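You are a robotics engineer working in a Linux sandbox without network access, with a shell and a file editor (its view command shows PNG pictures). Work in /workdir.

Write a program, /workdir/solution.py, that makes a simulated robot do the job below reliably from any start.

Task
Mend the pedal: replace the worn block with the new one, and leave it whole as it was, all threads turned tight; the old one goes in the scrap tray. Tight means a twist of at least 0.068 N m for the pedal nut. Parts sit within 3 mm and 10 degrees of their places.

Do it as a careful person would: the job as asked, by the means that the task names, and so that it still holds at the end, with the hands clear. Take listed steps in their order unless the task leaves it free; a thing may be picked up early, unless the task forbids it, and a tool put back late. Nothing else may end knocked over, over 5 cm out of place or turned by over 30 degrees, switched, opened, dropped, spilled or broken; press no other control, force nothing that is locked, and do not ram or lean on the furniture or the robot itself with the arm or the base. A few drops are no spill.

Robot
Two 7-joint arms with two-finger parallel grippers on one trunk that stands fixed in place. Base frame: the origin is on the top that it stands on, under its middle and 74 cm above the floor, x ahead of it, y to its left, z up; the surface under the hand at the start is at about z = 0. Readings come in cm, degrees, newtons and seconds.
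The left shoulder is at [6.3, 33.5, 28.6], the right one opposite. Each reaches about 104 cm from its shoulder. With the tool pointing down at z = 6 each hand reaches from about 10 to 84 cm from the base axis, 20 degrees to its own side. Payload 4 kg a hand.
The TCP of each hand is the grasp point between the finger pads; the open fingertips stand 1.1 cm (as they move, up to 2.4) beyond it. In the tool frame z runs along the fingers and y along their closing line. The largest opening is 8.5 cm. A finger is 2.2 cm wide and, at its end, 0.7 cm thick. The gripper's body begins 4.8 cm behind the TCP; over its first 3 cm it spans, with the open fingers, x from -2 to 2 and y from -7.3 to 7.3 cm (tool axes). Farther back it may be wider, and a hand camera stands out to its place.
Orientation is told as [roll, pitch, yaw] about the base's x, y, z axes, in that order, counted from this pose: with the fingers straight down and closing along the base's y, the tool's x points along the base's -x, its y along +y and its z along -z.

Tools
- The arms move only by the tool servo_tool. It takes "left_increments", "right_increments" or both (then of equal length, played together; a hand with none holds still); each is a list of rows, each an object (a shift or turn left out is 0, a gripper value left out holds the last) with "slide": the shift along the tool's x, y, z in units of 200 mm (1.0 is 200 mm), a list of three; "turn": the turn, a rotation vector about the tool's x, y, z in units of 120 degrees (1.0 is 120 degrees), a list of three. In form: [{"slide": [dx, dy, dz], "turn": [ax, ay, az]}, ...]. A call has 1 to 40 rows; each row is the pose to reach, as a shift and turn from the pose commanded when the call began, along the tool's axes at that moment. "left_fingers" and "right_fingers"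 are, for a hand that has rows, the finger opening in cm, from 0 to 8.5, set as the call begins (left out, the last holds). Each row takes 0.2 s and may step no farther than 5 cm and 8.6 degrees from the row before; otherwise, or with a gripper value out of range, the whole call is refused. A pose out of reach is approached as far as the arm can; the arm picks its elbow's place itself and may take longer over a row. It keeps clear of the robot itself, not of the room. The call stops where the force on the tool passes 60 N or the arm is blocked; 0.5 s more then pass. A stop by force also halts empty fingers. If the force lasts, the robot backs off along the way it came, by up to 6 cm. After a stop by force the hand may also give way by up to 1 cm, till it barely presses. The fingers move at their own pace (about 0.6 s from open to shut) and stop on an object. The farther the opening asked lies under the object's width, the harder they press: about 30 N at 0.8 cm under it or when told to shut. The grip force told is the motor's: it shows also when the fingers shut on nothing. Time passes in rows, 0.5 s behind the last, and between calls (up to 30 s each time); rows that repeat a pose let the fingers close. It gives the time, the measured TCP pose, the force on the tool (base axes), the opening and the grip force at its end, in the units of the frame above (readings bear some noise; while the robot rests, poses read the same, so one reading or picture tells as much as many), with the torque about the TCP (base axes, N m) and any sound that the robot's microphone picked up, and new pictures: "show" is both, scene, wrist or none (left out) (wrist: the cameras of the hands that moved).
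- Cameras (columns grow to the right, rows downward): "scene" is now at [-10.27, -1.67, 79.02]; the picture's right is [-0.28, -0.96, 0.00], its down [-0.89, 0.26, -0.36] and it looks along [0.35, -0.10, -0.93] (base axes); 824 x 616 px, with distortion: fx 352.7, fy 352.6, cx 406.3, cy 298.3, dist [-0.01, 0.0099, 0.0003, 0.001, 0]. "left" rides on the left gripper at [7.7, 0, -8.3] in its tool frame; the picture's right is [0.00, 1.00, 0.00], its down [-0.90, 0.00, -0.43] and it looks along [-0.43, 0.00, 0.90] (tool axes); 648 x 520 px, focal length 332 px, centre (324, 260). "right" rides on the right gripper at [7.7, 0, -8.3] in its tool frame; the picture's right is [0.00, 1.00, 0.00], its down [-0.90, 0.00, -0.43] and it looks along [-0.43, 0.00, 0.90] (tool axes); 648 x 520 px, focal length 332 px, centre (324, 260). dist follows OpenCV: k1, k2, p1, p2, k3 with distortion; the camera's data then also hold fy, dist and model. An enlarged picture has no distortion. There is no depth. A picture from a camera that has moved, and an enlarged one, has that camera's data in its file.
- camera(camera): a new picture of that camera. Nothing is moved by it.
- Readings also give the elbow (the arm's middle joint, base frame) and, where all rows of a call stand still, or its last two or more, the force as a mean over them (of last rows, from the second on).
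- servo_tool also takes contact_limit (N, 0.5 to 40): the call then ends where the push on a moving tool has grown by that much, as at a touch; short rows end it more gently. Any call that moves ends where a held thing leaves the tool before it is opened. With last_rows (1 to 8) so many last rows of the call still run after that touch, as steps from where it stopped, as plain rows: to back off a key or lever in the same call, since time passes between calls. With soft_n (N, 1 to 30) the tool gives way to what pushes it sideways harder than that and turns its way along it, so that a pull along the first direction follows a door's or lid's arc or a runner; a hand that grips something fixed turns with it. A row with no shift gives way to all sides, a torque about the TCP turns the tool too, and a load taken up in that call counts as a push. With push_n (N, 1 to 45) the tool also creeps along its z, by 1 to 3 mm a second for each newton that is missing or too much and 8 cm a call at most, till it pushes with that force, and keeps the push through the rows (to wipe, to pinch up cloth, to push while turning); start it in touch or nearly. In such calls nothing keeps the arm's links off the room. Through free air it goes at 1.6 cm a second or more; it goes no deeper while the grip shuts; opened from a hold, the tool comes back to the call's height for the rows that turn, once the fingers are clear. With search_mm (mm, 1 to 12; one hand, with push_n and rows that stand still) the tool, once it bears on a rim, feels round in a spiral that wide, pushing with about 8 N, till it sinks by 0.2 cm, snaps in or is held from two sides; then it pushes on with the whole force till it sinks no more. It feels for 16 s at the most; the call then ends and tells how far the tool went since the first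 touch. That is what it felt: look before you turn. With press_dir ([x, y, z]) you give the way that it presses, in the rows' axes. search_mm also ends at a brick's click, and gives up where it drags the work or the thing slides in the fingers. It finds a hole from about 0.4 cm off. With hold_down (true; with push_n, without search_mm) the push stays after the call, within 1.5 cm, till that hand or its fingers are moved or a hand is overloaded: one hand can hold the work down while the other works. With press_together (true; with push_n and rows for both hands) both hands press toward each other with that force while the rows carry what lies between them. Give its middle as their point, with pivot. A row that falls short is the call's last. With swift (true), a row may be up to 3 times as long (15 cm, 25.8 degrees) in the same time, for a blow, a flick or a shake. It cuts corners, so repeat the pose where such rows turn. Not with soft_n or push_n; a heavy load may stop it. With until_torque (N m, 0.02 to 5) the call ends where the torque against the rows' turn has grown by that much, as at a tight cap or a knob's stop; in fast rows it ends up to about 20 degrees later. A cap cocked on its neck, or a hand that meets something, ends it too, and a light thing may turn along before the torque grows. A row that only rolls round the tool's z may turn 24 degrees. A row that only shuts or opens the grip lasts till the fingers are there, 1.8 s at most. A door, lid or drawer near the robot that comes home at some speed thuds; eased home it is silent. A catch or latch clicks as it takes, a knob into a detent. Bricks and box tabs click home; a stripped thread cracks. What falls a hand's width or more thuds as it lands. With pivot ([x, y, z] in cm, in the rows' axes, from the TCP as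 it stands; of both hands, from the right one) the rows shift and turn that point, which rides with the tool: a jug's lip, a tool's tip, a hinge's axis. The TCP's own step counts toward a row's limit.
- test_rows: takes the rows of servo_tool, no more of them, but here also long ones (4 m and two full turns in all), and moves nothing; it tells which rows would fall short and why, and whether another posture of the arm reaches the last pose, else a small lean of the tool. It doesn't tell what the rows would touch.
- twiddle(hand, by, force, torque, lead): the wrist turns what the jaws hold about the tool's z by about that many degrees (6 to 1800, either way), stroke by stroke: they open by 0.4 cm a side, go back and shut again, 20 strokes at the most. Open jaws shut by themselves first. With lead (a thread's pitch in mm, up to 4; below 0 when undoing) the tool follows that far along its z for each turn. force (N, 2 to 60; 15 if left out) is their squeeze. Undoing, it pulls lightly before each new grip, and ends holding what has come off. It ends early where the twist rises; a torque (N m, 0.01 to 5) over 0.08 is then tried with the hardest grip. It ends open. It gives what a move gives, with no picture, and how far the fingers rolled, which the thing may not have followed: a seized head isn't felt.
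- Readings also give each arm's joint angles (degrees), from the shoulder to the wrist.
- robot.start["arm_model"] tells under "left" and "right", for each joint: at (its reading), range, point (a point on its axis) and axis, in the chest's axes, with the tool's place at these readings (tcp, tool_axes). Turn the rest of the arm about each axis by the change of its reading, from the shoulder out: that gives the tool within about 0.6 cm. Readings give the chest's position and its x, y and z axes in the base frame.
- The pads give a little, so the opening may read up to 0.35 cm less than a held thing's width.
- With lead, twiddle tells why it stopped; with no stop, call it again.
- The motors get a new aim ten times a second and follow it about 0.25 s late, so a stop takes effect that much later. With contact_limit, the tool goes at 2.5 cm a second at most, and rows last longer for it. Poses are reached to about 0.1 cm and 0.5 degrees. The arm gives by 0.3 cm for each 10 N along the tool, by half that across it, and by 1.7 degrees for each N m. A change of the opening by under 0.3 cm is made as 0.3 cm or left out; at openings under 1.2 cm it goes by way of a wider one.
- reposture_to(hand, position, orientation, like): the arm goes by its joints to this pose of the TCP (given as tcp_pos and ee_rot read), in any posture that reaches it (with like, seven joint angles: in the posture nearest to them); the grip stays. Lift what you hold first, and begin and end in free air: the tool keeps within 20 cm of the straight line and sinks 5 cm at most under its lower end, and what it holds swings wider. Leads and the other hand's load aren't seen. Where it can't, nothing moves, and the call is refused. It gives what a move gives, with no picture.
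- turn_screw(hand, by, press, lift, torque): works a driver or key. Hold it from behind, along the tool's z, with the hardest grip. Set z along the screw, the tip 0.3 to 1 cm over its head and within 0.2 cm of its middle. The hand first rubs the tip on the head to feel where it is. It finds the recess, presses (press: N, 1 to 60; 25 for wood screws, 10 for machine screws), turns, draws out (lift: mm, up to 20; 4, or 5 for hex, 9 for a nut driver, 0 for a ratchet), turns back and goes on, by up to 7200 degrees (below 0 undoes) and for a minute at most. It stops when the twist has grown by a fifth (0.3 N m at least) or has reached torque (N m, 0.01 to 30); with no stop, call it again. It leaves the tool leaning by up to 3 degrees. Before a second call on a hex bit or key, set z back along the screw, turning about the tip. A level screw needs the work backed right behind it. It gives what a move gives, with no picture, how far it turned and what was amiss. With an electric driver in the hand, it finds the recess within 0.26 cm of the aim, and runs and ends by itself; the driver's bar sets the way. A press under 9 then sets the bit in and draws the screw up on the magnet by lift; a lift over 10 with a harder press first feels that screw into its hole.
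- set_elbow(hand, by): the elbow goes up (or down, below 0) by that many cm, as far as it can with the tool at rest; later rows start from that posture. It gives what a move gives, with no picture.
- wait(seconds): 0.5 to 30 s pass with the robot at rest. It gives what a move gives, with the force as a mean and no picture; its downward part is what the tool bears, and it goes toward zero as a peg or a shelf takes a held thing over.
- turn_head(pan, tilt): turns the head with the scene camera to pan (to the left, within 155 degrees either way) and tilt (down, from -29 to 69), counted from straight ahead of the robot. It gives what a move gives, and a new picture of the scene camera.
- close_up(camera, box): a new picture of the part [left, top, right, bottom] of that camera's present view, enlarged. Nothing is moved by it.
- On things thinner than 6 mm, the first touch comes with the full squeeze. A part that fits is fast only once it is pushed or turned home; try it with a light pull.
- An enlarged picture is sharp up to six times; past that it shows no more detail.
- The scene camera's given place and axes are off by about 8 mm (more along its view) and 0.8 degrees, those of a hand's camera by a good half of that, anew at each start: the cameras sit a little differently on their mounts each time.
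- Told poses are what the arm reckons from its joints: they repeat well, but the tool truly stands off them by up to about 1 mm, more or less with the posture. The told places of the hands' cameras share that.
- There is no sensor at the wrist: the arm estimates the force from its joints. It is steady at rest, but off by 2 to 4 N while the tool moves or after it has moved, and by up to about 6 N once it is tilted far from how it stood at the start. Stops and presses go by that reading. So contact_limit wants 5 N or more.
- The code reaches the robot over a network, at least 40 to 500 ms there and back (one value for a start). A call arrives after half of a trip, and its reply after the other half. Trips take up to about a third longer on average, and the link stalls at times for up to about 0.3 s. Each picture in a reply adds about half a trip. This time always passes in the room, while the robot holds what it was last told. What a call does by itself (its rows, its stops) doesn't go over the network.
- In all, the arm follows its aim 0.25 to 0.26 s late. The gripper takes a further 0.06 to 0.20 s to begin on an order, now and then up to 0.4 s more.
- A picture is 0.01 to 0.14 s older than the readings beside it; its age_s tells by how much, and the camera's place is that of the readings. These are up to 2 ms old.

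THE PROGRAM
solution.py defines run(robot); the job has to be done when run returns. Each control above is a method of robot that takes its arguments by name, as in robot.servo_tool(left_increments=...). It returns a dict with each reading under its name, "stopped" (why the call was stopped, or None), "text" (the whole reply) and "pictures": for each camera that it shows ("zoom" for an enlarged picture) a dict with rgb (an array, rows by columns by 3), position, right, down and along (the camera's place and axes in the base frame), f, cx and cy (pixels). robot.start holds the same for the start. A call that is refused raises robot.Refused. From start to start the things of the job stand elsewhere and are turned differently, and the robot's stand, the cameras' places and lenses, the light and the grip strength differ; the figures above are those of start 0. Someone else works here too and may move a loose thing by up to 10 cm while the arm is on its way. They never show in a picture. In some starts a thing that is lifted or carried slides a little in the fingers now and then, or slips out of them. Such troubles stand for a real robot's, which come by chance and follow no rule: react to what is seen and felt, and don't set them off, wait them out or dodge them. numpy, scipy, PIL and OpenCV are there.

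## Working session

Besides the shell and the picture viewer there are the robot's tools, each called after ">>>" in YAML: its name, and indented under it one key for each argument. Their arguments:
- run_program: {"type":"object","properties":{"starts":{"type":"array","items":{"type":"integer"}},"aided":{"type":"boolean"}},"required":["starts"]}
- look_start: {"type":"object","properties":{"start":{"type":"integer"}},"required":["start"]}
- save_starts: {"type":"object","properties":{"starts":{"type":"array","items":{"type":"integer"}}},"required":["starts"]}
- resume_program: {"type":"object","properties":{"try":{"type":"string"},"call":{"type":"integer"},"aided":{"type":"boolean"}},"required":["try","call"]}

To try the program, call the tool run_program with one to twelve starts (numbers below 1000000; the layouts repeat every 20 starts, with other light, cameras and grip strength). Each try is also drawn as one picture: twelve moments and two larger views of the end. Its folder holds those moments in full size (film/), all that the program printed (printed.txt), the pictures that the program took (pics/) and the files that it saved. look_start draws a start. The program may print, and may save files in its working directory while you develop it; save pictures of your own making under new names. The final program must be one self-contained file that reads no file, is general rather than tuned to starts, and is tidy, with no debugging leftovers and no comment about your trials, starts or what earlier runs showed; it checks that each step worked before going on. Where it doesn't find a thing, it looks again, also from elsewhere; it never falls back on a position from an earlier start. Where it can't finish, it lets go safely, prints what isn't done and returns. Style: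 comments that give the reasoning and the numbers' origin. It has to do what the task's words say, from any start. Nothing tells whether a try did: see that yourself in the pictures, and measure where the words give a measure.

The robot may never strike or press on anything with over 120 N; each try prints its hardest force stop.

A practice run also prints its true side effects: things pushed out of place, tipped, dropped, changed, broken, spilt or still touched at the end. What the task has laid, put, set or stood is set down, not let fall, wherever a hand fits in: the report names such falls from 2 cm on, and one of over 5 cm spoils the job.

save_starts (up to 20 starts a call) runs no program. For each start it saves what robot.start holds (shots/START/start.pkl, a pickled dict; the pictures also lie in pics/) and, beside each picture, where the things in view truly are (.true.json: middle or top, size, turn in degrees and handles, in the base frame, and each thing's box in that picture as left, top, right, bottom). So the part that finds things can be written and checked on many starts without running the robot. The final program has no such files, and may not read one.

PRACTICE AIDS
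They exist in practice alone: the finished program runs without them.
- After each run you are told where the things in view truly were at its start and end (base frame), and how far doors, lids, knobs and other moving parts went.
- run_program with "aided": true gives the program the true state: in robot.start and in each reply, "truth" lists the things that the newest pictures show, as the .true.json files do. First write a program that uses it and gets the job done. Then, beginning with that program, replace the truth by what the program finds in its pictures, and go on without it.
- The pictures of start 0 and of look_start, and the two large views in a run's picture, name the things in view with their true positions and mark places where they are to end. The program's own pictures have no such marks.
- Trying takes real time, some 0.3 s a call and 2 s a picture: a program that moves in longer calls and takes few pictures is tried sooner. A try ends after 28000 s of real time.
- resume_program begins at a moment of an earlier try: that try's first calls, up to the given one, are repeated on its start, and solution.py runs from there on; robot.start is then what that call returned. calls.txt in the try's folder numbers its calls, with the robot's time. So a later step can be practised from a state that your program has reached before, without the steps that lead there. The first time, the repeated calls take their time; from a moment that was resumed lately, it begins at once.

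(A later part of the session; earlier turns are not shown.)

```bash
cd /workdir; sed -n 231,620p src/d_job.py
```

```text
        return self.look(hide=self.load())

    def calibrate(self):
        """Finds how the camera really sits on the hand, from four sides of the pedal."""
        view = self.overview()
        if not self.find_pedal(view):
            return False
        around = put(self.pedal, box((-6.5, -5.5, 5.5, 6.5), np.arange(-6, 7), [0]))
        wood = sample(view.log, view.project(around)[None])[0]
        self.cast = np.median(wood[:, :2] - wood[:, 1:], 0) - View.WOOD
        place, yaw = self.pedal[:3, 3], heading(self.pedal[:3, 0])
        whole = replace(CAPPED_PEDAL, outlines=CAPPED_PEDAL.outlines + [SEATED_PLATE])
        views, edges = [], []
        for side, ahead, z in ((0, 0, 21), (-90, 4, 24), (-180, 0, 21), (-270, 0, 22), (-90, 0, 20)):
            state = np.array([*(place[:2] + ahead * turn('z', yaw + side)[:2, 0]), z, yaw + side, 0])
            if not self.hand.can_follow(self.route(state)):
                continue
            self.travel(state)
            view = self.look(put(self.pedal, PEDAL.body * (1.3, 1.2, 1)))
            T = sweep(view, CAPPED_PEDAL, [self.pedal], (2, 2, 0))
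            T = sweep(view, CAPPED_PEDAL, turned(T, (-2, 0, 2)), (0.6, 0.6, 1.2))
            T = fit([view], CAPPED_PEDAL, T, (1, 1, 1, 1, 1, 2)).pose
            result = fit([view], whole, T, (1, 1, 1, 1, 1, 2))
            if result.quality > GOOD_FIT:
                found = view.edges(whole, result.pose, 3)
                views.append(view)
                edges.append(found[found[:, 6] > 0])
        if len(views) < 3:
            return False
        # The pedal stands level at its nominal height; the camera is off by some mm and half a degree.
        spread = np.array([2, 2, 0, 0, 0, 3, 0.6, 0.6, 0.6, 0.6, 0.6, 0.6])

        def misses(x):
            for each in views:
                each.remount((x * spread)[6:])
            T = nudged(self.pedal, (x * spread)[:6])
            return np.concatenate([each.misses(e, T) for each, e in zip(views, edges)])

        x = solve(misses, 12, 20)
        x += solve(lambda more: misses(x + more), 12, 1)
        print('   cal', np.round(x * spread, 2), 'misses', np.percentile(abs(misses(x)), [50, 85]).round(2), 'cast', self.cast.round(2))  #dev
        if np.percentile(abs(misses(x)), 85) > 3:           # the pedal has been moved meanwhile
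            return False
        self.pedal, self.mount = nudged(self.pedal, (x * spread)[:6]), (x * spread)[6:]
        self.tell_worn_block(views)
        return self.touch_pedal() and self.find_board()

    def tell_worn_block(self, views):
        """The worn block has faded to grey-brown; the sound one is black."""
        paler = 0
        for view in views:
            across = put(np.linalg.inv(self.pedal), view.camera[:3, 3])[0]
            if abs(across) > 5:
                for side in (-1, 1):
                    face = box([1.2 * np.sign(across)], side * ROD_Y + np.linspace(-0.9, 0.9, 7),
                               BLOCK_SEAT + np.linspace(1, 6, 11))
                    paler += side * np.median(sample(view.light, view.project(put(self.pedal, face))[None]))
        print('   paler', paler)  #dev
        if abs(paler) < 0.1:
            raise Failed('the worn block cannot be told from the sound one')
        y = np.sign(paler) * ROD_Y
        self.seats = {'cap': (0, PLATE_TOP), 'first nut': (y, PLATE_TOP), 'second nut': (-y, PLATE_TOP),
                      'end plate': (0, PLATE_SEAT), 'worn block': (y, BLOCK_SEAT), 'new block': (y, BLOCK_SEAT)}
        self.seated = set(self.seats) - {'new block'}

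    def touch_top(self, y, height, limit=TOUCH):
        """Feels with shut fingers how much higher than thought a place on the pedal is."""
        hand = self.hand
        state = np.array([*self.on_pedal(y, height + tip(0)), hand.yaw, 0])
        hand.move(state + (0, 0, 1.2, 0, 0), fingers=0)
        hand.feel(state[2] - 1.2, limit=limit)
        error = hand.place[2] - state[2]
        DEV.say('touched top, error %.2f' % error)  #dev
        hand.rise(2.5)
        return error

    def touch_pedal(self):
        """A camera that sits higher looks like a pedal that stands lower; a touch tells which."""
        error = self.touch_top(0, PEDAL_TOP)
        if abs(error) > 1:
            return False
        self.pedal[2, 3] += error
        self.mount[:3] += self.lens_on_tool[:3, :3].T @ (0, 0, -error)
        return True

    def find_board(self):
        view = self.overview()
        view.hidden = np.maximum(view.hidden, view.cover(self.pedal_bodies()))
        start = sweep(view, BOARD, turned(self.pedal, range(-45, 46, 3)), (12, 12, 0))
        result = fit([view], BOARD, start, (1, 1, 0, 0, 0, 3))
        self.board = result.pose
        # The leaflet stands behind the board; unless it is seen, it is taken to stand right at the edge.
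        self.leaflet = self.board @ pose((BOARD_HALF[0], 0, -BOARD_TOP))
        view.hidden = np.maximum(view.hidden, view.cover([put(self.board, BOARD_BODY)]))
        start = sweep(view, LEAFLET, turned(self.leaflet @ pose((7, 0, 0)), range(-21, 22, 3)), (7, 16, 0))
        start = sweep(view, LEAFLET, turned(start, range(-4, 5)), (1.5, 1.5, 0))
        foot = fit([view], LEAFLET, start, (1, 1, 0, 0, 0, 3))
        if foot.quality > 0.3:                  # its upper side is no edge, so 0.6 is the most
            self.leaflet = foot.pose
        return result.quality > GOOD_FIT

    def see_pedal(self):
        """Looks where the pedal's base is now; tells whether it stood where it was thought to."""
        before = self.pedal[:3, 3].copy()
        for span in (0.6, 3, 12):
            if span > 5:
                view = self.overview()
            else:
                view = self.look(put(self.pedal, BASE_BODY * (1 + span / 4, 1 + span / 5, 1)), self.load())
            start = sweep(view, PEDAL, turned(self.pedal, span * np.arange(-4, 5)), (span, span, 0))
            result = fit([view], PEDAL, start, (1, 1, 0, 0, 0, 5))
            print('      pedal truth', DEV.tr('body'))  #dev
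            if result.quality > 0.7 and result.seen > 0.2:
                self.pedal = result.pose
                return span < 5 and np.linalg.norm(self.pedal[:3, 3] - before) < 1
        raise Failed('the pedal is out of sight')

    def see_held(self):
        """Measures where the part sits in the fingers; tells whether it can be fitted like that."""
        kind, tool = KINDS[self.held], self.hand.pose
        if kind in SMALL and not self.square:
            return False
        expected, axes = tool @ self.in_hand, tool[:3, :3]
        view = self.look(put(expected, box((-0.5, 0.5), [0], (-0.5, 0.2))[:, None] + kind.body * 1.15).reshape(-1, 3))
        spin = 3 if kind is PLATE else 0.5      # the plate's round sides don't square it
        start = sweep(view, kind, [expected], (0.2, 0.1, 0), axes)
        result = fit([view], kind, start, (0.3, 0.1, 0.05, 0.5, 0.3, spin), axes)
        print('      in hand', DEV.rel(tool, expected), '->', DEV.rel(tool, result.pose), 'q %.2f' % result.quality, 'truth', DEV.held_truth())  #dev
        moved = np.linalg.norm(result.pose[:3, 3] - expected[:3, 3]) > 0.25
        if moved or result.quality < 0.7:
            # The jaws leave it three ways to slide: along them, down and round their closing line.
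            pads = put(tool, (0, 0, tip(kind.width) - 0.5))
            swings = [pose(pads) @ T @ pose(-pads) @ expected for T in turned(np.eye(4), range(-24, 25, 3), axes[:, 1])]
            slid = fit([view], kind, sweep(view, kind, swings, (1, 0.1, 1), axes), (0.5, 0.1, 0.5, 0.5, 8, spin), axes)
            print('   SLIDSEEN', self.held, DEV.rel(tool, slid.pose), 'q %.2f after %.2f' % (slid.quality, result.quality), DEV.held_truth())  #dev
            if moved or slid.quality > result.quality + 0.1:
                if kind in SMALL:               # only on a long part does the picture tell the three apart
                    self.square = False
                    return False
                result = slid
        if result.quality > 0.4:
            self.in_hand = np.linalg.inv(tool) @ result.pose
        return result.quality > GOOD_FIT and self.square and self.sits_square()

    def doubt(self, view, name, T):
        """How much speaks against a thing being at T, on the scale of a fit's quality."""
        kind = KINDS[name]
        if kind is PLATE:                       # seen edge-on, it would fit any straight edge
            sight = view.camera[:3, 3] - T[:3, 3]
            return abs(T[:3, 2] @ sight) < 0.55 * np.linalg.norm(sight)
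        if name not in BLOCKS:
            return 0
        # A block's outline is a plain box, which other edges suggest too, and which hardly tells how it
        # leans.  But nothing can run through a block, and it has to be borne on both sides of its middle.
        local = put(np.linalg.inv(T), self.obstacles(-1, name)) - (0, 0, 3.8)
        gaps = (abs(local) - (1.1, 1.1, 3.8)).max(1)
        ends = put(T, [(0, 0, 0), (0, 0, 7.6)])
        down = ends[:, 2] - self.grounded(ends)[:, 2] < 1.9
        borne = np.append(local[gaps < 0.6, 2], np.array([-3.8, 3.8])[down])
        steady = down.any() and abs(T[2, 2]) > 0.99 or np.any(borne < 0.7) and np.any(borne > -0.7)
        filled = view.share(kind.outlines[0].colour, put(T, kind.body)) > 0.5
        return 0.3 * (gaps.min() < -0.5 or not steady) + (not filled)

    def examine(self, name, place, span, last=None):
        """Looks closely at a place for a thing, which is likely to lie as it was last seen."""
        kind = KINDS[name]
        poses = {way: all_yaws(kind, place, way) for way in (0, *kind.falls)}
        extent = np.vstack([put(T, kind.body) for each in poses.values() for T in each[::3]])
        view = self.look((extent[:, None] + box((-span, span), (-span, span), [0])).reshape(-1, 3),
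                         self.look_alikes(name, place[2]))

        def merit(starts, spread, bonus):
            result = fit([view], kind, sweep(view, kind, starts, (span, span, 0)), spread)
            if name in BLOCKS: print('         doubt %.2f' % self.doubt(view, name, result.pose))  #dev
            return (result.quality + bonus - self.doubt(view, name, result.pose)) * (result.seen > 0.3), result

        usual = 0 if last is None else tipping(kind, last)
        fits = [merit(each, (1, 1, 0.05, 3, 3, 10), 0.1 * (way == usual)) for way, each in poses.items()]
        if kind.leans and max(fits, key=itemgetter(0))[0] < 0.85:
            # With so many more poses to choose from, a leaning one has to fit clearly better.
            leaning = [[resting(kind, place, yaw, way, spin) for yaw, spin in product(range(0, 360, 20), kind.spins)]
                       for way in kind.leans]
            leaning += [[last]] * (last is not None)
            if name not in BLOCKS:
                leaning = [[T for each in leaning for T in each if not self.doubt(view, name, T)]]
            fits += [merit(each, (1, 1, 0.7, 10, 10, 10), -0.15 * (name not in BLOCKS)) for each in leaning]
        print('      truth', DEV.tr(name.split()[-1]))  #dev
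        best, result = max(fits, key=itemgetter(0))
        return result._replace(quality=min(best, result.quality))

    def see(self, name):
        """Looks closely where a thing was; tells whether it is there."""
        if name in self.lying:
            kind, T = KINDS[name], self.lying.pop(name)
            # A fit that leans a little reaches a little too low, and that must not add up from look to look.
            place = ground_under(kind, T)
            level = self.grounded(place)
            result = self.examine(name, level if abs(level[2] - place[2]) < 0.4 else place, 1.5, T)
            if result.quality > GOOD_FIT:
                self.lying[name] = result.pose
        return name in self.lying

    def pick_out(self, view, name):
        """Examines what looks like a thing in a whole picture; tells whether it was found."""
        kind, masked, places = KINDS[name], view.hidden, []
        view.hidden = np.maximum(masked, view.cover(self.look_alikes(name)))
        radius = kind.width / 2 * view.f / (view.camera[2, 3] - self.pedal[2, 3])
        for pixel in blobs(view, kind.colour, radius, 30):
            def lying_at(z):
                return np.append(view.at_height(pixel, z + min(kind.height, 4) / 2)[:2], z)

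            places.append(self.grounded(lying_at(self.grounded(lying_at(self.board[2, 3]))[2])))
            # It may also lie on the pedal's base or top; a block may bridge to the tray, which is as high.
            for level, half in ((BASE_TOP, BOARD_HALF if name in BLOCKS else (4, 5)), (PLATE_TOP, (1.7, 4.6))):
                place = lying_at(self.pedal[2, 3] + level)
                places += [place] * bool(within(self.pedal, half, place))
        view.hidden = masked
        places = [place for place in places if place[0] > 4 and put(np.linalg.inv(self.leaflet), place)[0] < 0
                  and in_reach(np.array([*place[:2], 9, middle_yaw(place), 0]), 12)]
        best = Fit(None, 0, 0)
        for place in places[:12] + [self.on_pedal(0, ROD_TOP)] * (kind is PLATE):
            result = self.examine(name, place, max(1, np.ptp(kind.body, axis=0).max() / 2.5))
            best = max(best, result, key=attrgetter('quality'))
            if best.quality > 0.85:
                break
        if best.quality > GOOD_FIT + 0.1:
            self.lying[name] = best.pose
        return best.quality > GOOD_FIT + 0.1

    def search(self, name):
        """Looks for a thing from above, and from other places if need be; tells whether it was found."""
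        self.lying.pop(name, None)
        return any(self.pick_out(self.overview(offset, yaw), name) for offset, yaw in (
            ((0, 0), 0), ((4, 0), -180), ((0, 14), 0), ((0, -14), 0), ((8, 0), 0), ((-8, 0), -180)))

    def survey(self):
        """Notes where the tray and the new block are, and where else the wood is not bare."""
        view = self.overview()
        for name in ('tray', 'new block'):
            if name in (self.held, *self.seated):
                continue
            if not (self.see(name) or self.pick_out(view, name)):
                if not self.search(name):
                    raise Failed(f'the {name} is not to be found')
                view = self.overview()
        xs, ys = np.arange(-16, 14, 0.25), np.arange(-40, 40, 0.25)
        grid = put(self.board, box(xs, ys, [0])).reshape(len(xs), len(ys), 3)
        pixels = view.project(grid)
        light = sample(view.light, pixels)
        marks = abs(light - cv2.medianBlur(light, 5)) > 0.1                               # print
        marks |= cv2.morphologyEx(light, cv2.MORPH_GRADIENT, np.ones((3, 3))) > 0.3       # edges
        marks |= sample(view.colours['wood'], pixels) < 0.2
        marks &= sample(view.cover(self.loose_bodies('tray')), pixels) < 0.5
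        marks |= sample(np.maximum(view.hidden, view.cover(self.pedal_bodies())), pixels, outside=1) > 0.5
        DEV.bare(view, pixels, marks)  #dev
        self.marks = grid[marks][:, :2]

    # ------------------------------------------------------------------------------------- moving

    def hang(self, state):
        """How far the lowest point of the hand and its load is under the TCP."""
        points = hand_corners(self.hand.width)
        if self.held:
            points = np.vstack([points, put(self.in_hand, KINDS[self.held].body)])
        return state[2] - put(tool_pose(state), points)[:, 2].min()

    def route(self, goal):
        """Up, across 2 cm over the pedal, and down.  The hand crosses with its fingers straight
        down: tilted, it would swing the wrist wide."""
        here = self.hand.state
        across = np.linspace(here, goal, int(np.linalg.norm(goal[:2] - here[:2]) / 8) + 2)
        if np.linalg.norm(goal[:2] - here[:2]) > 5 or abs(goal[3] - here[3]) > 20:
            across[:, 4] = 0
        route = [here]
        for state in np.vstack([here, across, goal]):
            state[2] += headroom(state, self.pedal[2, 3] + PEDAL_TOP + 2 + max(self.hang(state), tip(0)) - state[2])
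            if min(np.abs(state - other).max() for other in (route[-1], goal)) > 0.6:
                route.append(state)
        return route[1:] + [goal]

    def travel(self, goal, fingers=None):
        hand = self.hand
        if abs(hand.tilt) < 5 and not self.held:    # with a load the robot won't change its posture
            hand.untangle()
        first, *rest = self.route(goal)
        if rest and fingers is not None and fingers > hand.width + 0.3:     # open only up in the air
            hand.follow([first])
            hand.move(*rest, fingers=fingers)
        else:
            hand.move(first, *rest, fingers=fingers)
        hand.raise_elbow()

    def obstacles(self, level, *but):
        """Points on everything that stands out over a level."""
        bodies = [put(self.board, BOARD_BODY)] + self.pedal_bodies() + self.loose_bodies(*but)
        points = np.vstack([*map(walls, bodies), put(self.leaflet, LEAFLET_FACE)])
        return points[points[:, 2] > level + 0.3]

    # ------------------------------------------------------------------- picking up, setting down

    def best_grasp(self, name, tried):
        """The way to take a loose part, as grasp() wants it.  Room for the hand counts most; then
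        a square, upright grip; one that can stand a tipped part up is worth more than both.
        None if there is no room."""
        kind, T, options = KINDS[name], self.lying[name], []
        ground, tall = ground_under(kind, T), np.ptp(put(T, kind.body)[:, 2])
        points, steepest, least = self.obstacles(ground[2], name), -TILTS[0], 0.1
        if self.on_top(ground[2]):
            # Only a finger's corner fits between the rods and the axle, and it may graze them.
            points, steepest, least = np.vstack([put(self.pedal, POSTS), *self.seated_nuts()]), 45, -0.2
            points = points[points[:, 2] > ground[2] + 0.3]
        points = points[np.linalg.norm((points - ground)[:, :2], axis=1) < 25]
        tilts = np.arange(-steepest, steepest + 1, 7.5)
        lowers = (0, 2, 4) if name in BLOCKS and not on_end(T) else (0,)
        for yaw, tilt, shift, lower in product(range(-330, 90, 15), tilts, np.linspace(-0.7, 0.7, 5), lowers):
            # A tilted finger stands on one corner, and must not ride over what is thin.
            if abs(np.sin(np.radians(tilt))) * (1.1 + np.sign(tilt) * shift) > 0.3 * tall:
                continue
            state, squared = grasp(kind, T, yaw, tilt, shift, lower)
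            if in_reach(state) and abs(state[3] - yaw) <= 15:
                room = clearance(state, (opening_for(kind), kind.width), points)
                put_tilt, way = putting(kind, np.linalg.inv(tool_pose(state)) @ squared)
                merit = (10 * min(room, 0.2) + min(room, 1.2) + 0.2 * min(room, 3)
                         - abs(state[3] - middle_yaw(state)) / 500
                         - abs(squared_yaw(kind, T, state[3]) - state[3]) / 30 - abs(tilt) / 30
                         - abs(shift + 0.35 * (put_tilt > 45))      # near the corner that will be the lower one
                         + 2 * (way < tipping(kind, T)) - lower / 4
                         - sum(abs(state[3] - other[0]) < 20 and abs(tilt - other[1]) < 10 for other in tried))
                if room > least:
                    options.append((merit, state, shift, lower))
        barred = []
        for _, state, shift, lower in sorted(options, key=itemgetter(0), reverse=True):
            if not any(np.allclose(state[3:], other) for other in barred):
                if self.hand.can_follow(self.route(state + (0, 0, self.over(kind, T, state), 0, 0)) + [state]):
                    print('   grasp', name, np.round(state, 1), shift, lower, 'merit %.1f' % _)  #dev
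                    return *state[3:], shift, lower
                barred.append(state[3:])
        return None

    def over(self, kind, T, state):
        """The rise from a grasp that brings the fingertips 1.5 cm over the part."""
        return put(T, kind.body)[:, 2].max() + 1.5 + self.hang(state) - state[2]

    def sits_square(self):
        """Whether the held part stands upright in the fingers, with enough of it between them."""
        kind = KINDS[self.held]
        across, _, along = put(self.in_hand, (0, 0, kind.grip)) - (0, 0, tip(kind.width))
        lean, leeway = (3, 0.3) if kind in SMALL else (17, 1.2)
        return abs(upright_tilt(self.in_hand)) < lean and max(abs(across), abs(along)) < leeway

    def hold(self, name, T):
        """Notes that the part at T is now in the fingers, whose jaws have centred it."""
        self.held, self.in_hand, self.hand.holding = name, np.linalg.inv(self.hand.pose) @ T, True
        self.in_hand[1, 3] = 0
        # A nut that is held by its corners reads wider.
        self.square = self.sits_square() and -0.35 < self.hand.width - KINDS[name].width < 0.1 * KINDS[name].width
        self.lying.pop(name, None)
        self.seated.discard(name)

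    def hold_nothing(self):
        self.held, self.hand.holding = None, False

    def close_on(self, name, T, least, most):
        """Shuts the fingers on a part at T; tells whether they stopped between these shares of its width."""
        self.hand.grip(0)
        DEV.say('closed on ' + name)  #dev
        if least < self.hand.width / KINDS[name].width < most:
            self.hold(name, T)
        return bool(self.held)

    def release(self):
        kind = KINDS[self.held]
        self.hold_nothing()
        self.hand.grip(NUT_OPENING if kind is NUT else kind.width + 1)

    def try_grasp(self, name, way):
        """Goes for a loose part in this way; tells whether it is in the hand and lifted."""
        kind, hand = KINDS[name], self.hand
        state, T = grasp(kind, self.lying[name], *way)
        # Someone may move it meanwhile, so look on arriving and again just over it.
        for farther in (7, 0):
            goal = state + (0, 0, self.over(kind, T, state), 0, 0)
            goal[2] += headroom(goal, farther)
            if np.abs(hand.state - goal)[[0, 1, 3, 4]].max() > 3:
                self.travel(goal, fingers=opening_for(kind))
            else:
                hand.move(goal, fingers=opening_for(kind), contact_limit=15)
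            if not self.see(name):
                return False
            state, T = grasp(kind, self.lying[name], *way)
```

```bash
cd /workdir; sed -n 621,940p src/d_job.py
```

```text
            if abs(state[3] - way[0]) > 20:
                return False
        hand.move(state + (0, 0, self.over(kind, T, state) - 0.8, 0, 0))
        ground = ground_under(kind, T)[2]
        if self.on_top(ground):
            lowest = self.on_pedal(0, PLATE_TOP + 0.12)[2] + self.hang(state) if kind in SMALL else 0
            hand.feel(max(state[2], lowest), pace=0.25, over=state)
        elif state[2] - self.hang(state) > ground + 0.5:
            hand.feel(state[2], pace=0.5, over=state)
        else:
            # What lies low is taken with the fingertips on the ground, which also tells its true height.
            touching = ground + self.hang(state)
            if not hand.feel(touching + 0.9, pace=0.5, over=state):
                hand.feel(touching - 1, over=state)
            error = hand.place[2] - touching
            DEV.say('touched ground, error %.2f' % error)  #dev
            T[2, 3] += error * (abs(error) < 0.35)
        astride = hand.place[2] - self.hang(hand.state) < put(T, kind.body)[:, 2].max() - 0.1
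        if astride and self.close_on(name, T, 0.45, 1.35):         # a tipped cap is only half as wide
            # Only what comes up freely is loose.
            if not hand.feel(hand.place[2] + 2.5, pace=0.4):
                return True
            self.hold_nothing()
        hand.grip(opening_for(kind))
        hand.rise(3, pace=1)
        return False

    def pick_up(self, name):
        """Takes a part from wherever it is: from where it lies, else from its seat."""
        if self.held == name:
            return
        if self.held:
            self.put_aside()
        tried = []
        for _ in range(8):
            if name in self.seated or not (name in self.lying or self.search(name)):
                if self.take_off(name):
                    return
                self.seated.discard(name)
                continue
            way = self.best_grasp(name, tried)
            if (not way or len(tried) > 1) and (self.move_by_ends(name) or self.drag(name)):
                tried = []
            elif way:
                tried.append(way)
                if self.try_grasp(name, way):
                    return
            else:
                self.make_room(name)
        raise Failed(f'the {name} could not be picked up')

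    def move_by_ends(self, name):
        """Carries a lying block into the open by its ends, which takes no room at its sides.
        Tells whether there was room for that."""
        T, laid = self.lying[name], name + BY_ENDS
        if name not in BLOCKS or abs(T[2, 2]) > 0.2:
            return False
        del self.lying[name]
        self.lying[laid] = resting(KINDS[laid], ground_under(KINDS[name], T), heading(T[:3, 2]) + 90)
        try:
            way = self.best_grasp(laid, [])
            taken = way and self.try_grasp(laid, way)
        finally:
            if self.lying.pop(laid, None) is not None:
                self.lying[name] = T
        if taken:
            self.put_aside()
        return bool(way)

    def ways_out(self, name, points):
        """The shifts by which a part can slide to level ground where the jaws have room, the best first."""
        kind, T = KINDS[name], self.lying[name]
        body, tray = put(T, kind.body), put(self.lying['tray'], TRAY_BODY)
        rim, marks = outline_of(body), cKDTree(self.marks[outside(body, self.marks) > 0.5])
        others = self.pedal_bodies() + self.loose_bodies(name, 'tray') + [put(self.leaflet, LEAFLET_FACE)]
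        others = [other for other in others if other[:, 2].max() > body[:, 2].min() + 0.2]
        grasps = np.unique([grasp(kind, T, yaw)[0].round(2) for yaw in range(-315, 90, 45)], axis=0)

        def gap(footprint):
            to_tray = outside(tray, footprint) * np.sign(outside(tray, rim.mean(0)))    # from within or without
            to_arm = np.linalg.norm(footprint.mean(0) - LEFT_SHOULDER[:2]) - LEFT_ROOM
            return min(*[outside(other, footprint).min() for other in others], to_tray.min(), to_arm)

        ways, level = [], self.grounded(body)[:, 2].max()
        for angle in range(0, 360, 20):
            rough = 0
            for length in np.arange(1.5, 14, 1.5):
                shift = length * turn('z', angle)[:, 0]
                footprint, ground = rim + shift[:2], self.grounded(body + shift)[:, 2]
                if gap(footprint) < min(gap(rim) - 0.2, 0.3) or ground.max() > level:
                    break
                rough += 0.15 * (marks.query(footprint)[0].min() < 0.5)     # a mark may be a ridge
                merit = 0.3 * min(gap(footprint), 2) - 2 * np.ptp(ground) - rough - abs(length - 4) / 15
                ways += [(merit + min(clearance(state, [opening_for(kind)], points), 1.5), shift, state)
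                         for state in np.add(grasps, (*shift, 0, 0)) if in_reach(state)]
        ways.sort(key=itemgetter(0), reverse=True)
        yield from (shift for _, shift, state in ways[:40] if self.hand.can_follow(self.route(state)))

    def drag(self, name):
        """Presses on a hemmed-in part with shut fingertips and pulls it toward the open, for rubber
        grips better than wood.  Tells whether there was room for that."""
        hand, kind, T = self.hand, KINDS[name], self.lying[name]
        body, ground = put(T, kind.body), ground_under(kind, T)
        if self.on_top(ground[2]) or np.ptp(body[:, 2]) > 7:
            return False
        top, points, options = np.append(ground[:2], body[:, 2].max()), self.obstacles(ground[2], name), []
        for yaw, tilt in product(range(-330, 90, 15), (0, -15, 15, -30, 30)):
            state = np.array([0, 0, 0, yaw, tilt], float)
            state[:3] = top - put(tool_pose(state), (-1.1 * np.sign(tilt), 0, tip(0)))      # its lower corner
            room = clearance(state, [0], points)
            if room > 0.1 and in_reach(state):
                options.append((min(room, 1.5) - abs(tilt) / 30 - abs(yaw - middle_yaw(state)) / 500, state))
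        states = [state for _, state in sorted(options, key=itemgetter(0), reverse=True)[:12]]
        ways = (np.linspace(state, state + (*shift, 0, 0), 6)
                for shift in self.ways_out(name, points) for state in states)
        for way in ways:
            if (in_reach(way[-1]) and all(clearance(state, [0], points) > 0.1 for state in way)
                    and hand.can_follow(self.route(way[0]) + [way[-1]])):
                start, change = way[0], way[-1] - way[0]
                self.travel(start + (0, 0, headroom(start, 8), 0, 0), fingers=0)
                if not hand.feel(start[2] + 1, pace=0.5, over=start):
                    hand.feel(ground[2] + self.hang(start) - 0.5, over=start)
                DEV.say('DRAG %s by %s' % (name, change[:2].round(1)), name.split()[-1])  #dev
                hand.follow([hand.state + change], pace=0.4, push_n=6, press_dir=hand.down(), contact_limit=20)
                hand.rise(start[2] + 4 - hand.place[2], pace=1)
                self.lying[name] = pose(change[:3]) @ T
                self.see(name)
                DEV.say('DRAGGED', name.split()[-1])  #dev
                return True
        return False

    def make_room(self, name):
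        """Puts away the nearest other part that may be in the hand's way."""
        gaps = {other: np.linalg.norm((T - self.lying[name])[:2, 3]) for other, T in self.lying.items()
                if other not in (name, 'tray', 'worn block')}
        other = min(gaps, key=gaps.get, default=None)
        way = other and gaps[other] < 12 and self.best_grasp(other, [])
        if not way:
            raise Failed(f'there is no room to grasp the {name}')
        if self.try_grasp(other, way):
            self.put_aside()

    def state_for(self, place, yaw, tilt):
        """The state in which the held part stands on a place, or the fingers do if they reach lower."""
        state = np.array([0, 0, 0, yaw, tilt], float)
        state[:3] = place - ground_under(KINDS[self.held], tool_pose(state) @ self.in_hand)
        state[2] = max(state[2], place[2] + self.hang(state))
        return state

    def putting_state(self, place, yaw):
        return self.state_for(place, yaw, putting(KINDS[self.held], self.in_hand)[0])

    def held_at(self, place, yaw):
        """The state for putting the held part on a place, and its body there."""
        state = self.putting_state(place, yaw)
        return state, put(tool_pose(state) @ self.in_hand, KINDS[self.held].body)

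    def best_spot(self, name, options):
        """The cheapest of these (cost, place, state) where the hand has ample room, else just enough."""
        points, options = self.obstacles(self.board[2, 3]), sorted(options, key=itemgetter(0))
        room = cache(lambda k: clearance(options[k][2], [opening_for(KINDS[name])], points))
        barred = []
        for need, margin in ((2, 3), (1, 3), (0.5, 0)):
            for k, (_, place, state) in enumerate(options):
                if (in_reach(state, -margin) and room(k) > need
                        and not any(np.abs(state - other).max() < 2.5 for other in barred)):
                    if self.hand.can_follow(self.route(state)):
                        print('   spot for', name, np.round(state, 1), 'need', need)  #dev
                        return place, state[3]
                    barred.append(state)
        raise Failed(f'there is no place to put the {name}')

    def bare_spot(self, name, part_at, marks):
        """Near the pedal, well away from the tall new block, with bare wood under part and fingers."""
        kind, opening = KINDS[name], opening_for(KINDS[name])
        tree = cKDTree(np.vstack([marks] + [outline_of(body) for body in self.loose_bodies()]))
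        places = self.grounded(put(self.board, box(np.arange(-10, 10), np.arange(-36, 37), [0])))
        places = places[(tree.query(places[:, :2])[0] > kind.width / 2 + 0.4) & (places[:, 2] < self.board[2, 3] + 0.1)
                        & (np.linalg.norm(places[:, :2] - LEFT_SHOULDER[:2], axis=1) > LEFT_ROOM)
                        & (np.linalg.norm(places[:, :2] - SHOULDER[:2], axis=1) < 69)]      # to be taken from above
        cost = np.linalg.norm(places - self.pedal[:3, 3], axis=1)
        for other, T in self.lying.items():
            if other != 'tray' and 'new block' in (name, other):
                cost += 2 * np.maximum(12 - np.linalg.norm(places - T[:3, 3], axis=1), 0)
        options, margin = [], 3 if name.endswith(BY_ENDS) else 1.2      # it will be taken by its sides next
        for yaw in range(-300, 90, 30):
            state, part = part_at(np.zeros(3), yaw)
            fingers = put(tool_pose(state), box((-1.1, 1.1), (-opening / 2 - 1, opening / 2 + 1), [tip(opening)]))
            bare = tree.query(places[:, None, :2] + np.vstack([outline_of(part), outline_of(fingers)]))[0].min(1)
            # A part comes back when its grip was poor, and that may have been the spot's fault.
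            again = sum(6 * (np.linalg.norm(places - place, axis=1) < 5) + 4 * (abs(nearest(yaw, was, 180) - was) < 20)
                        for other, place, was in self.used if other == name)
            costs = cost + again + 10 * np.maximum(margin - bare, 0)
            options += [(costs[k] + abs(yaw - middle_yaw(places[k])) / 50,
                         places[k], state + (*places[k], 0, 0)) for k in np.flatnonzero(bare > 0.4)]
        return self.best_spot(name, options)

    def spot_aside(self):
        """A place for the held part; as long as the plate is on the pedal, room is kept for it."""
        def plate_at(place, yaw):
            state, T = grasp(PLATE, resting(PLATE, place, yaw), yaw)
            return state, put(T, PLATE_BODY)

        if 'end plate' in self.seated and 'worn block' in self.seated:
            with suppress(Failed):
                kept = resting(PLATE, *self.bare_spot('end plate', plate_at, self.marks))
                kept = put(kept, box(np.arange(-5, 5.1, 0.5), np.arange(-3.5, 3.6, 0.5), [0]))
                return self.bare_spot(self.held, self.held_at, np.vstack([self.marks, kept[:, :2]]))
        return self.bare_spot(self.held, self.held_at, self.marks)

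    def spot_in_tray(self):
        """As near to the tray's middle as the arm can reach."""
        tray, options = self.lying['tray'], []
        for yaw in nearest(heading(tray[:3, 0]), 0, 90) + np.arange(-270, 91, 90):
            state, part = self.held_at(np.zeros(3), yaw)
            for place in put(tray, box(np.arange(-3.5, 4, 0.5), np.arange(-3, 3.5, 0.5), [TRAY_FLOOR])):
                if within(tray, np.subtract(TRAY_INSIDE, 0.7), part + place).all():
                    options.append((np.linalg.norm(place - tray[:3, 3]) + abs(yaw - middle_yaw(place)) / 100,
                                    place, state + (*place, 0, 0)))
        return self.best_spot(self.held, options)

    def set_down(self, place, yaw):
        """Puts the held part down by feel and looks how it lies; tells whether the way was free."""
        name, hand = self.held, self.hand
        self.travel(self.putting_state(place, yaw) + (0, 0, 3.5, 0, 0))
        doubt = 0.8 if self.see_held() else 2           # how far it may hang lower than thought
        state = self.putting_state(place, yaw)
        if abs(state[4] - hand.tilt) > 15:              # it has swung so far that the place may no longer do
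            return False
        hand.move(state + (0, 0, 2.8, 0, 0))
        if hand.feel(state[2] + doubt, pace=0.5, over=state) or not hand.feel(state[2] - doubt - 0.4, over=state):
            hand.rise(2)
            return False
        DEV.say('set down ' + name)  #dev
        kind, T = KINDS[name], hand.pose @ self.in_hand
        self.release()
        self.used.append((name, place, yaw))
        lies = resting(BLOCK, place, yaw + 90, 90) if name.endswith(BY_ENDS) else resting(kind, place, yaw, tipping(kind, T))
        name = name.removesuffix(BY_ENDS)
        self.lying[name] = lies
        hand.rise(self.over(kind, T, hand.state) + 1, pace=1)
        self.see(name)
        return True

    def put_aside(self):
        for _ in range(3):
            if self.set_down(*self.spot_aside()):
                return
            self.survey()
        raise Failed(f'the {self.held} could not be put down')

    # ------------------------------------------------------------------------------- on the pedal

    def work_yaw(self):
        """The jaws close across the pedal, where there is room for the fingers."""
        return nearest(heading(self.pedal[:3, 0]) - 90, middle_yaw(self.pedal[:3, 3]), 180)

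    def hover(self, y, opening=None, yaw=None):
        """Brings the hand and its load over a place on the pedal, and looks where that is now."""
        for _ in range(4):
            state = np.array([*self.on_pedal(y, PEDAL_TOP + 1.5), self.work_yaw() if yaw is None else yaw, 0])
            state[2] += max(self.hang(state), tip(0))
            self.travel(state, opening)
            if self.see_pedal():
                return
        raise Failed('the pedal does not stay put')

    def take_off(self, name):
        """Takes a part off its seat; tells whether there was one."""
        kind, hand, (y, foot) = KINDS[name], self.hand, self.seats[name]
        if kind is NUT:
            return self.unscrew(name)
        for _ in range(2):
            self.hover(y, kind.width + 1.2)
            T = resting(kind, self.on_pedal(y, foot), self.work_yaw())
            state = grasp(kind, T, self.work_yaw())[0]
            hand.move(np.array([*state[:2], hand.place[2] - 0.6, *state[3:]]))
            # Anything of another width would be the pedal itself.
            if not hand.feel(state[2], pace=0.5, limit=8, over=state) and self.close_on(name, T, 0.86, 1.1):
                hand.rise(ROD_TOP - foot + 1.5, pace=0.6 if kind.height > 5 else 0.25)
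                DEV.say('lifted ' + name, name.split()[-1], 'body')  #dev
                return True
            hand.grip(kind.width + 1.2)
        return False

    def on_nut(self, y, foot, yaw):
        """The state for gripping the nut at y whose foot is that high: tips just over its foot."""
        return np.array([*self.on_pedal(y, foot + 0.08 + tip(1)), yaw, 0])

    def roll_back(self, state):
        """Lets go of a nut, rolls back, and mends the hand's place if it has crept."""
        hand = self.hand
        rise = state[2] - hand.place[2]
        hand.roll(state[3] - hand.yaw, rise if abs(rise) > 0.1 else 0, NUT_OPENING)
        if np.linalg.norm(hand.place - state[:3]) > 0.12 or abs(hand.yaw - state[3]) > 3:
            DEV.say('   back, off %s' % np.round(hand.state - state, 2))  #dev
            hand.move(state + (0, 0, 0.4, 0, 0))
            hand.move(state)

    def nut_is_free(self):
        """A lift of 0.2 cm pulls with 7 N at a nut that holds; the pedal would tip at 10 N."""
        hand = self.hand
        z, force = hand.place[2], hand.force[2]
        hand.play([((0, 0, -0.2), (0, 0, 0))] * 3)
        print('      pull dz %.2f dF %.1f' % (hand.place[2] - z, hand.force[2] - force))  #dev
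        if hand.place[2] - z > 0.1 and not hand.feel(hand.place[2] + 0.6):
            return True
        hand.play([((0, 0, 0.2), (0, 0, 0))])
        return False

    def unscrew(self, name):
        """Tells whether there was a nut; if so, it ends in the hand."""
        hand, y = self.hand, self.seats[name][0]
        self.hover(y, NUT_OPENING)
        # Any yaw will do: the jaws slide round till they meet the flats.
        state = self.on_nut(y, PLATE_TOP, nearest(heading(self.pedal[:3, 0]), middle_yaw(hand.place) - STROKE / 2, 60))
        hand.move(np.array([*state[:2], hand.place[2], *state[3:]]))
        hand.move(state + (0, 0, 1.8, 0, 0))
        if hand.feel(state[2], pace=0.4, limit=8, over=state):
            return False
```

```bash
cd /workdir; sed -n 941,1180p src/d_job.py
```

```text
        for stroke in range(1, 21):
            hand.roll(STROKE, LEAD, fingers=0)
            if not 0.85 < hand.width < 1.25:
                hand.grip(NUT_OPENING)
                return False
            # The rod stands 0.7 over the plate: the first four turns cannot free a nut that was home.
            if stroke * LEAD > 0.4 or name not in self.seated:
                on_rod = resting(NUT, self.on_pedal(y, min(PLATE_TOP + stroke * LEAD, ROD_TOP)), hand.yaw)
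                in_hand = np.linalg.inv(hand.pose) @ on_rod
                if self.nut_is_free():
                    DEV.say('   undone in %d' % stroke, 'nut')  #dev
                    self.hold(name, hand.pose @ in_hand)
                    hand.rise(1.5, pace=0.5)
                    return True
            state[2] += LEAD * (stroke * LEAD < 0.65)
            self.roll_back(state)
        raise Failed(f'the {name} does not come off')

    def offer(self, yaw=None, shift=(0, 0)):
        """Holds the part just over its rod or axle, and gives the height at which the two would
        meet; or None, if the part has slid in the fingers."""
        hand, y = self.hand, self.seats[self.held][0]
        self.hover(y, yaw=yaw)
        if not self.see_held():
            return None
        if yaw is None:
            yaw = self.work_yaw() - np.degrees(np.arctan2(-self.in_hand[1, 0], -self.in_hand[0, 0]))
        aim = self.state_for(self.on_pedal(y, ROD_TOP) + (*shift, 0), yaw, upright_tilt(self.in_hand))
        aim[2] = self.on_pedal(y, ROD_TOP)[2] + self.in_hand[2, 3]
        hand.move(aim + (0, 0, 1.0, 0, 0))
        hand.move(aim + (0, 0, 0.4, 0, 0))
        return aim[2]

    def slide_on(self):
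        """Puts the held part on its seat and lets go; tells whether it went home."""
        hand, name, kind = self.hand, self.held, KINDS[self.held]
        top = self.offer()
        if top is None:
            return False
        # The long block may slide in the fingers on its way down, but nothing can stop it half way.
        home, leeway = top - ROD_TOP + self.seats[name][1], 0.7 if kind is BLOCK else 0.3
        hand.heard = ''
        hand.feel(home - 0.5)
        DEV.say('lowered %s: over home %.2f' % (name, hand.place[2] - home), name.split()[-1], 'body')  #dev
        for _ in range(2):
            if hand.place[2] - home > leeway:
                # The holes have little play, and rubber doesn't slide down a chamfer by itself.
                # Once the part is on the rod, feeling round would only drag the pedal.
                search = {'search_mm': 4} if top - hand.place[2] < 1 else {}
                hand.play([((0, 0, 0), (0, 0, 0))] * 2, push_n=6 if search else 10, press_dir=hand.down(), **search)
                DEV.say('searched %s: over home %.2f' % (name, hand.place[2] - home), name.split()[-1], 'body')  #dev
                hand.feel(home - 0.5)
        DEV.say('seated %s: over home %.2f' % (name, hand.place[2] - home), name.split()[-1], 'body')  #dev
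        if abs(hand.place[2] - home) > leeway:
            hand.rise(top + 1.5 - hand.place[2], pace=0.4)
            return False
        self.release()
        self.seated.add(name)
        hand.rise(3, pace=1)
        if kind is CAP:
            # It snaps in at 12 to 14 N.  Held by its sides it would slide in the fingers first.
            self.touch_top(0, PEDAL_TOP, limit=18)
            return 'snap' in hand.heard
        return True

    def start_thread(self):
        """Turns the held nut on its rod under a light push; tells whether it has caught."""
        hand, first = self.hand, 270
        for shift in ((0, 0), (0.15, 0), (-0.15, 0), (0, 0.15), (0, -0.15)):
            top = self.offer(middle_yaw(self.pedal[:3, 3]) + first / 2, shift)
            if top is None:
                break
            hand.feel(top - 0.6)
            DEV.say('   offered nut, sunk %.2f' % (top - hand.place[2]), 'nut')  #dev
            hand.roll(-first, push_n=4, pivot=[float(v) for v in self.in_hand[:3, 3]])
            DEV.say('   started, sunk %.2f' % (top - hand.place[2]), 'nut')  #dev
            if not self.nut_is_free():
                return True
        return False

    def run_down(self, y):
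        """Turns a nut on till its flats prise the jaws apart; tells whether they did."""
        hand = self.hand
        for stroke in range(1, 21):
            yaw = nearest(hand.yaw, middle_yaw(hand.place) + STROKE / 2, 60)
            self.roll_back(self.on_nut(y, PLATE_TOP + 0.05, yaw))
            # It takes 6.5 turns in all.  Near the end, short steps keep the jaws from jumping a corner.
            steps = 1 if stroke < 9 else 9
            for step in range(steps):
                hand.roll(-STROKE / steps, -LEAD / steps, fingers=None if step else 0.5)
                if not 0.85 < hand.width < PRISED:
                    DEV.say('   tighten %d/%d twist %.2f grip %.0f' % (stroke, step, hand.twist, hand.reply['right_gripper_force']), 'nut', 'body')  #dev
                    return hand.width >= PRISED
        return False

    def tighten(self, y, twist):
        """Turns a seated nut on with the hardest grip; tells whether the wrist measured this twist."""
        hand = self.hand
        # Prised jaws have slid 11 to 31 degrees round the nut, so this brings them back to its flats.
        self.roll_back(self.on_nut(y, PLATE_TOP + 0.05, hand.yaw + 20))
        hand.read(self.robot.twiddle(hand='right', by=120, torque=twist, lead=10 * PITCH))
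        DEV.say('   TWIDDLE %s %s' % (twist, [l[:44] for l in hand.reply['text'].split('\n') if l.startswith(('fingers', 'strokes', 'stopped', 'heard'))]), 'nut', 'body')  #dev
        return 'rose to the torque' in (hand.reply['stopped'] or '')

    def screw_on(self):
        """Screws the held nut down; tells whether it is seated and tight."""
        hand, name, y = self.hand, self.held, self.seats[self.held][0]
        if not self.start_thread():
            return False
        self.hold_nothing()
        self.seated.add(name)
        tight = self.run_down(y) and any(self.tighten(y, twist) for twist in TWISTS)
        hand.grip(NUT_OPENING)
        hand.rise(2.5, pace=1)
        # A nut that has jammed on a crossed thread stands higher.
        if tight and abs(self.touch_top(y, PLATE_TOP + NUT.height)) < 0.2:
            return True
        self.seated.discard(name)
        self.unscrew(name)
        return False

    # ----------------------------------------------------------------------------------- in order

    def back_off(self):
        """Lifts the hand clear of whatever it was doing."""
        hand = self.hand
        if not self.held and hand.width < 4:
            hand.grip(hand.width + 0.8)
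        hand.feel(max(hand.place[2] + 1, self.pedal[2, 3] + PEDAL_TOP + 2 + self.hang(hand.state)), pace=0.5, limit=10)

    def persist(self, step, name):
        """Repeats a step till it tells that it has worked; a part that slips away is looked for."""
        failures = 0
        for _ in range(12):
            try:
                if failures:
                    self.back_off()
                if failures and self.held:      # a fresh look and a fresh grip may help
                    self.survey()
                    self.put_aside()
                if step(name):
                    return
            except Dropped:
                DEV.say('DROPPED ' + name)  #dev
                self.fallen.add(self.held)
                self.hold_nothing()
                self.hand.rest()
            except (Failed, self.robot.Refused):
                DEV.trouble()  #dev
                failures += 1
                if failures == 3:
                    raise
        raise Failed(f'the {name} cannot be got to its place')

    def in_tray(self, name):
        return within(self.lying['tray'], TRAY_INSIDE, put(self.lying[name], KINDS[name].body)).all()

    def strip(self, name):
        self.survey()
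        self.pick_up(name)
        self.put_aside()
        return True

    def scrap(self, name):
        self.survey()
        # If it has fallen, even into the tray, there is one attempt to take it up and set it down.
        if name in self.fallen:
            self.fallen.remove(name)
        elif name not in (self.held, *self.seated) and (self.see(name) or self.search(name)) and self.in_tray(name):
            return True
        self.pick_up(name)
        place, yaw = self.spot_in_tray()
        self.travel(self.state_for(place + (0, 0, 10), yaw, 0))
        return self.see('tray') and self.set_down(*self.spot_in_tray()) and name in self.lying and self.in_tray(name)

    def refit(self, name):
        self.pick_up(name)
        if self.see_held() and (self.screw_on() if KINDS[name] is NUT else self.slide_on()):
            return True
        # Whatever was amiss, a fresh grip from the board is the cure.
        if self.held:
            self.put_aside()
        return False

    def inspect(self):
        """A last look at the pedal: brass and red have to show where the nuts and the cap belong."""
        self.hover(0, WIDEST)
        view = self.look(put(self.pedal, FRAME_BODY[FRAME_BODY[:, 2] > PLATE_TOP] * (1.3, 1.2, 1)))
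        for name in ('first nut', 'second nut', 'cap'):
            kind = KINDS[name]
            crown = lathe([(share * kind.width, 0.8 * kind.height) for share in (0.1, 0.2, 0.3)])
            pixels = view.project(crown + self.on_pedal(*self.seats[name]))
            if sample(view.colours[kind.colour], pixels[None]).mean() < 0.3:
                raise Failed(f'the {name} is not seen on its seat')

    def do(self):
        self.spot_pedal()
        self.park_left_hand()
        if not any(self.calibrate() for _ in range(3)):
            raise Failed('the pedal could not be measured')
        while self.to_do:
            step, name = self.to_do[0]
            self.persist(step, name)
            del self.to_do[0]
        self.inspect()
        self.persist(self.scrap, 'worn block')      # it has to be there still
        self.overview()

    def give_up(self):
        """Sets down what is held, if need be just where the hand is, and lifts the hand clear."""
        hand = self.hand
        with suppress(Failed, self.robot.Refused):
            self.back_off()
            if self.held:
                self.put_aside()
        with suppress(Failed, self.robot.Refused):
            if self.held:
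                hand.feel(self.hang(hand.state) - 0.5, pace=0.3)
                self.release()
        self.hold_nothing()
        self.back_off()


def run(robot):
    job = Job(robot)
    try:
        job.do()
        print('The pedal is mended.')
    except Exception as failure:            # whatever it was, the hand has to end empty and clear
        DEV.trouble()  #dev
        print(f'Stopped: {failure}.')
        print('Not done:', *[f'{step.__name__} the {name},' for step, name in job.to_do], 'the last check.')
        if job.pedal is not None:
            with suppress(Failed, robot.Refused):
                job.give_up()
    DEV.end()  #dev
```

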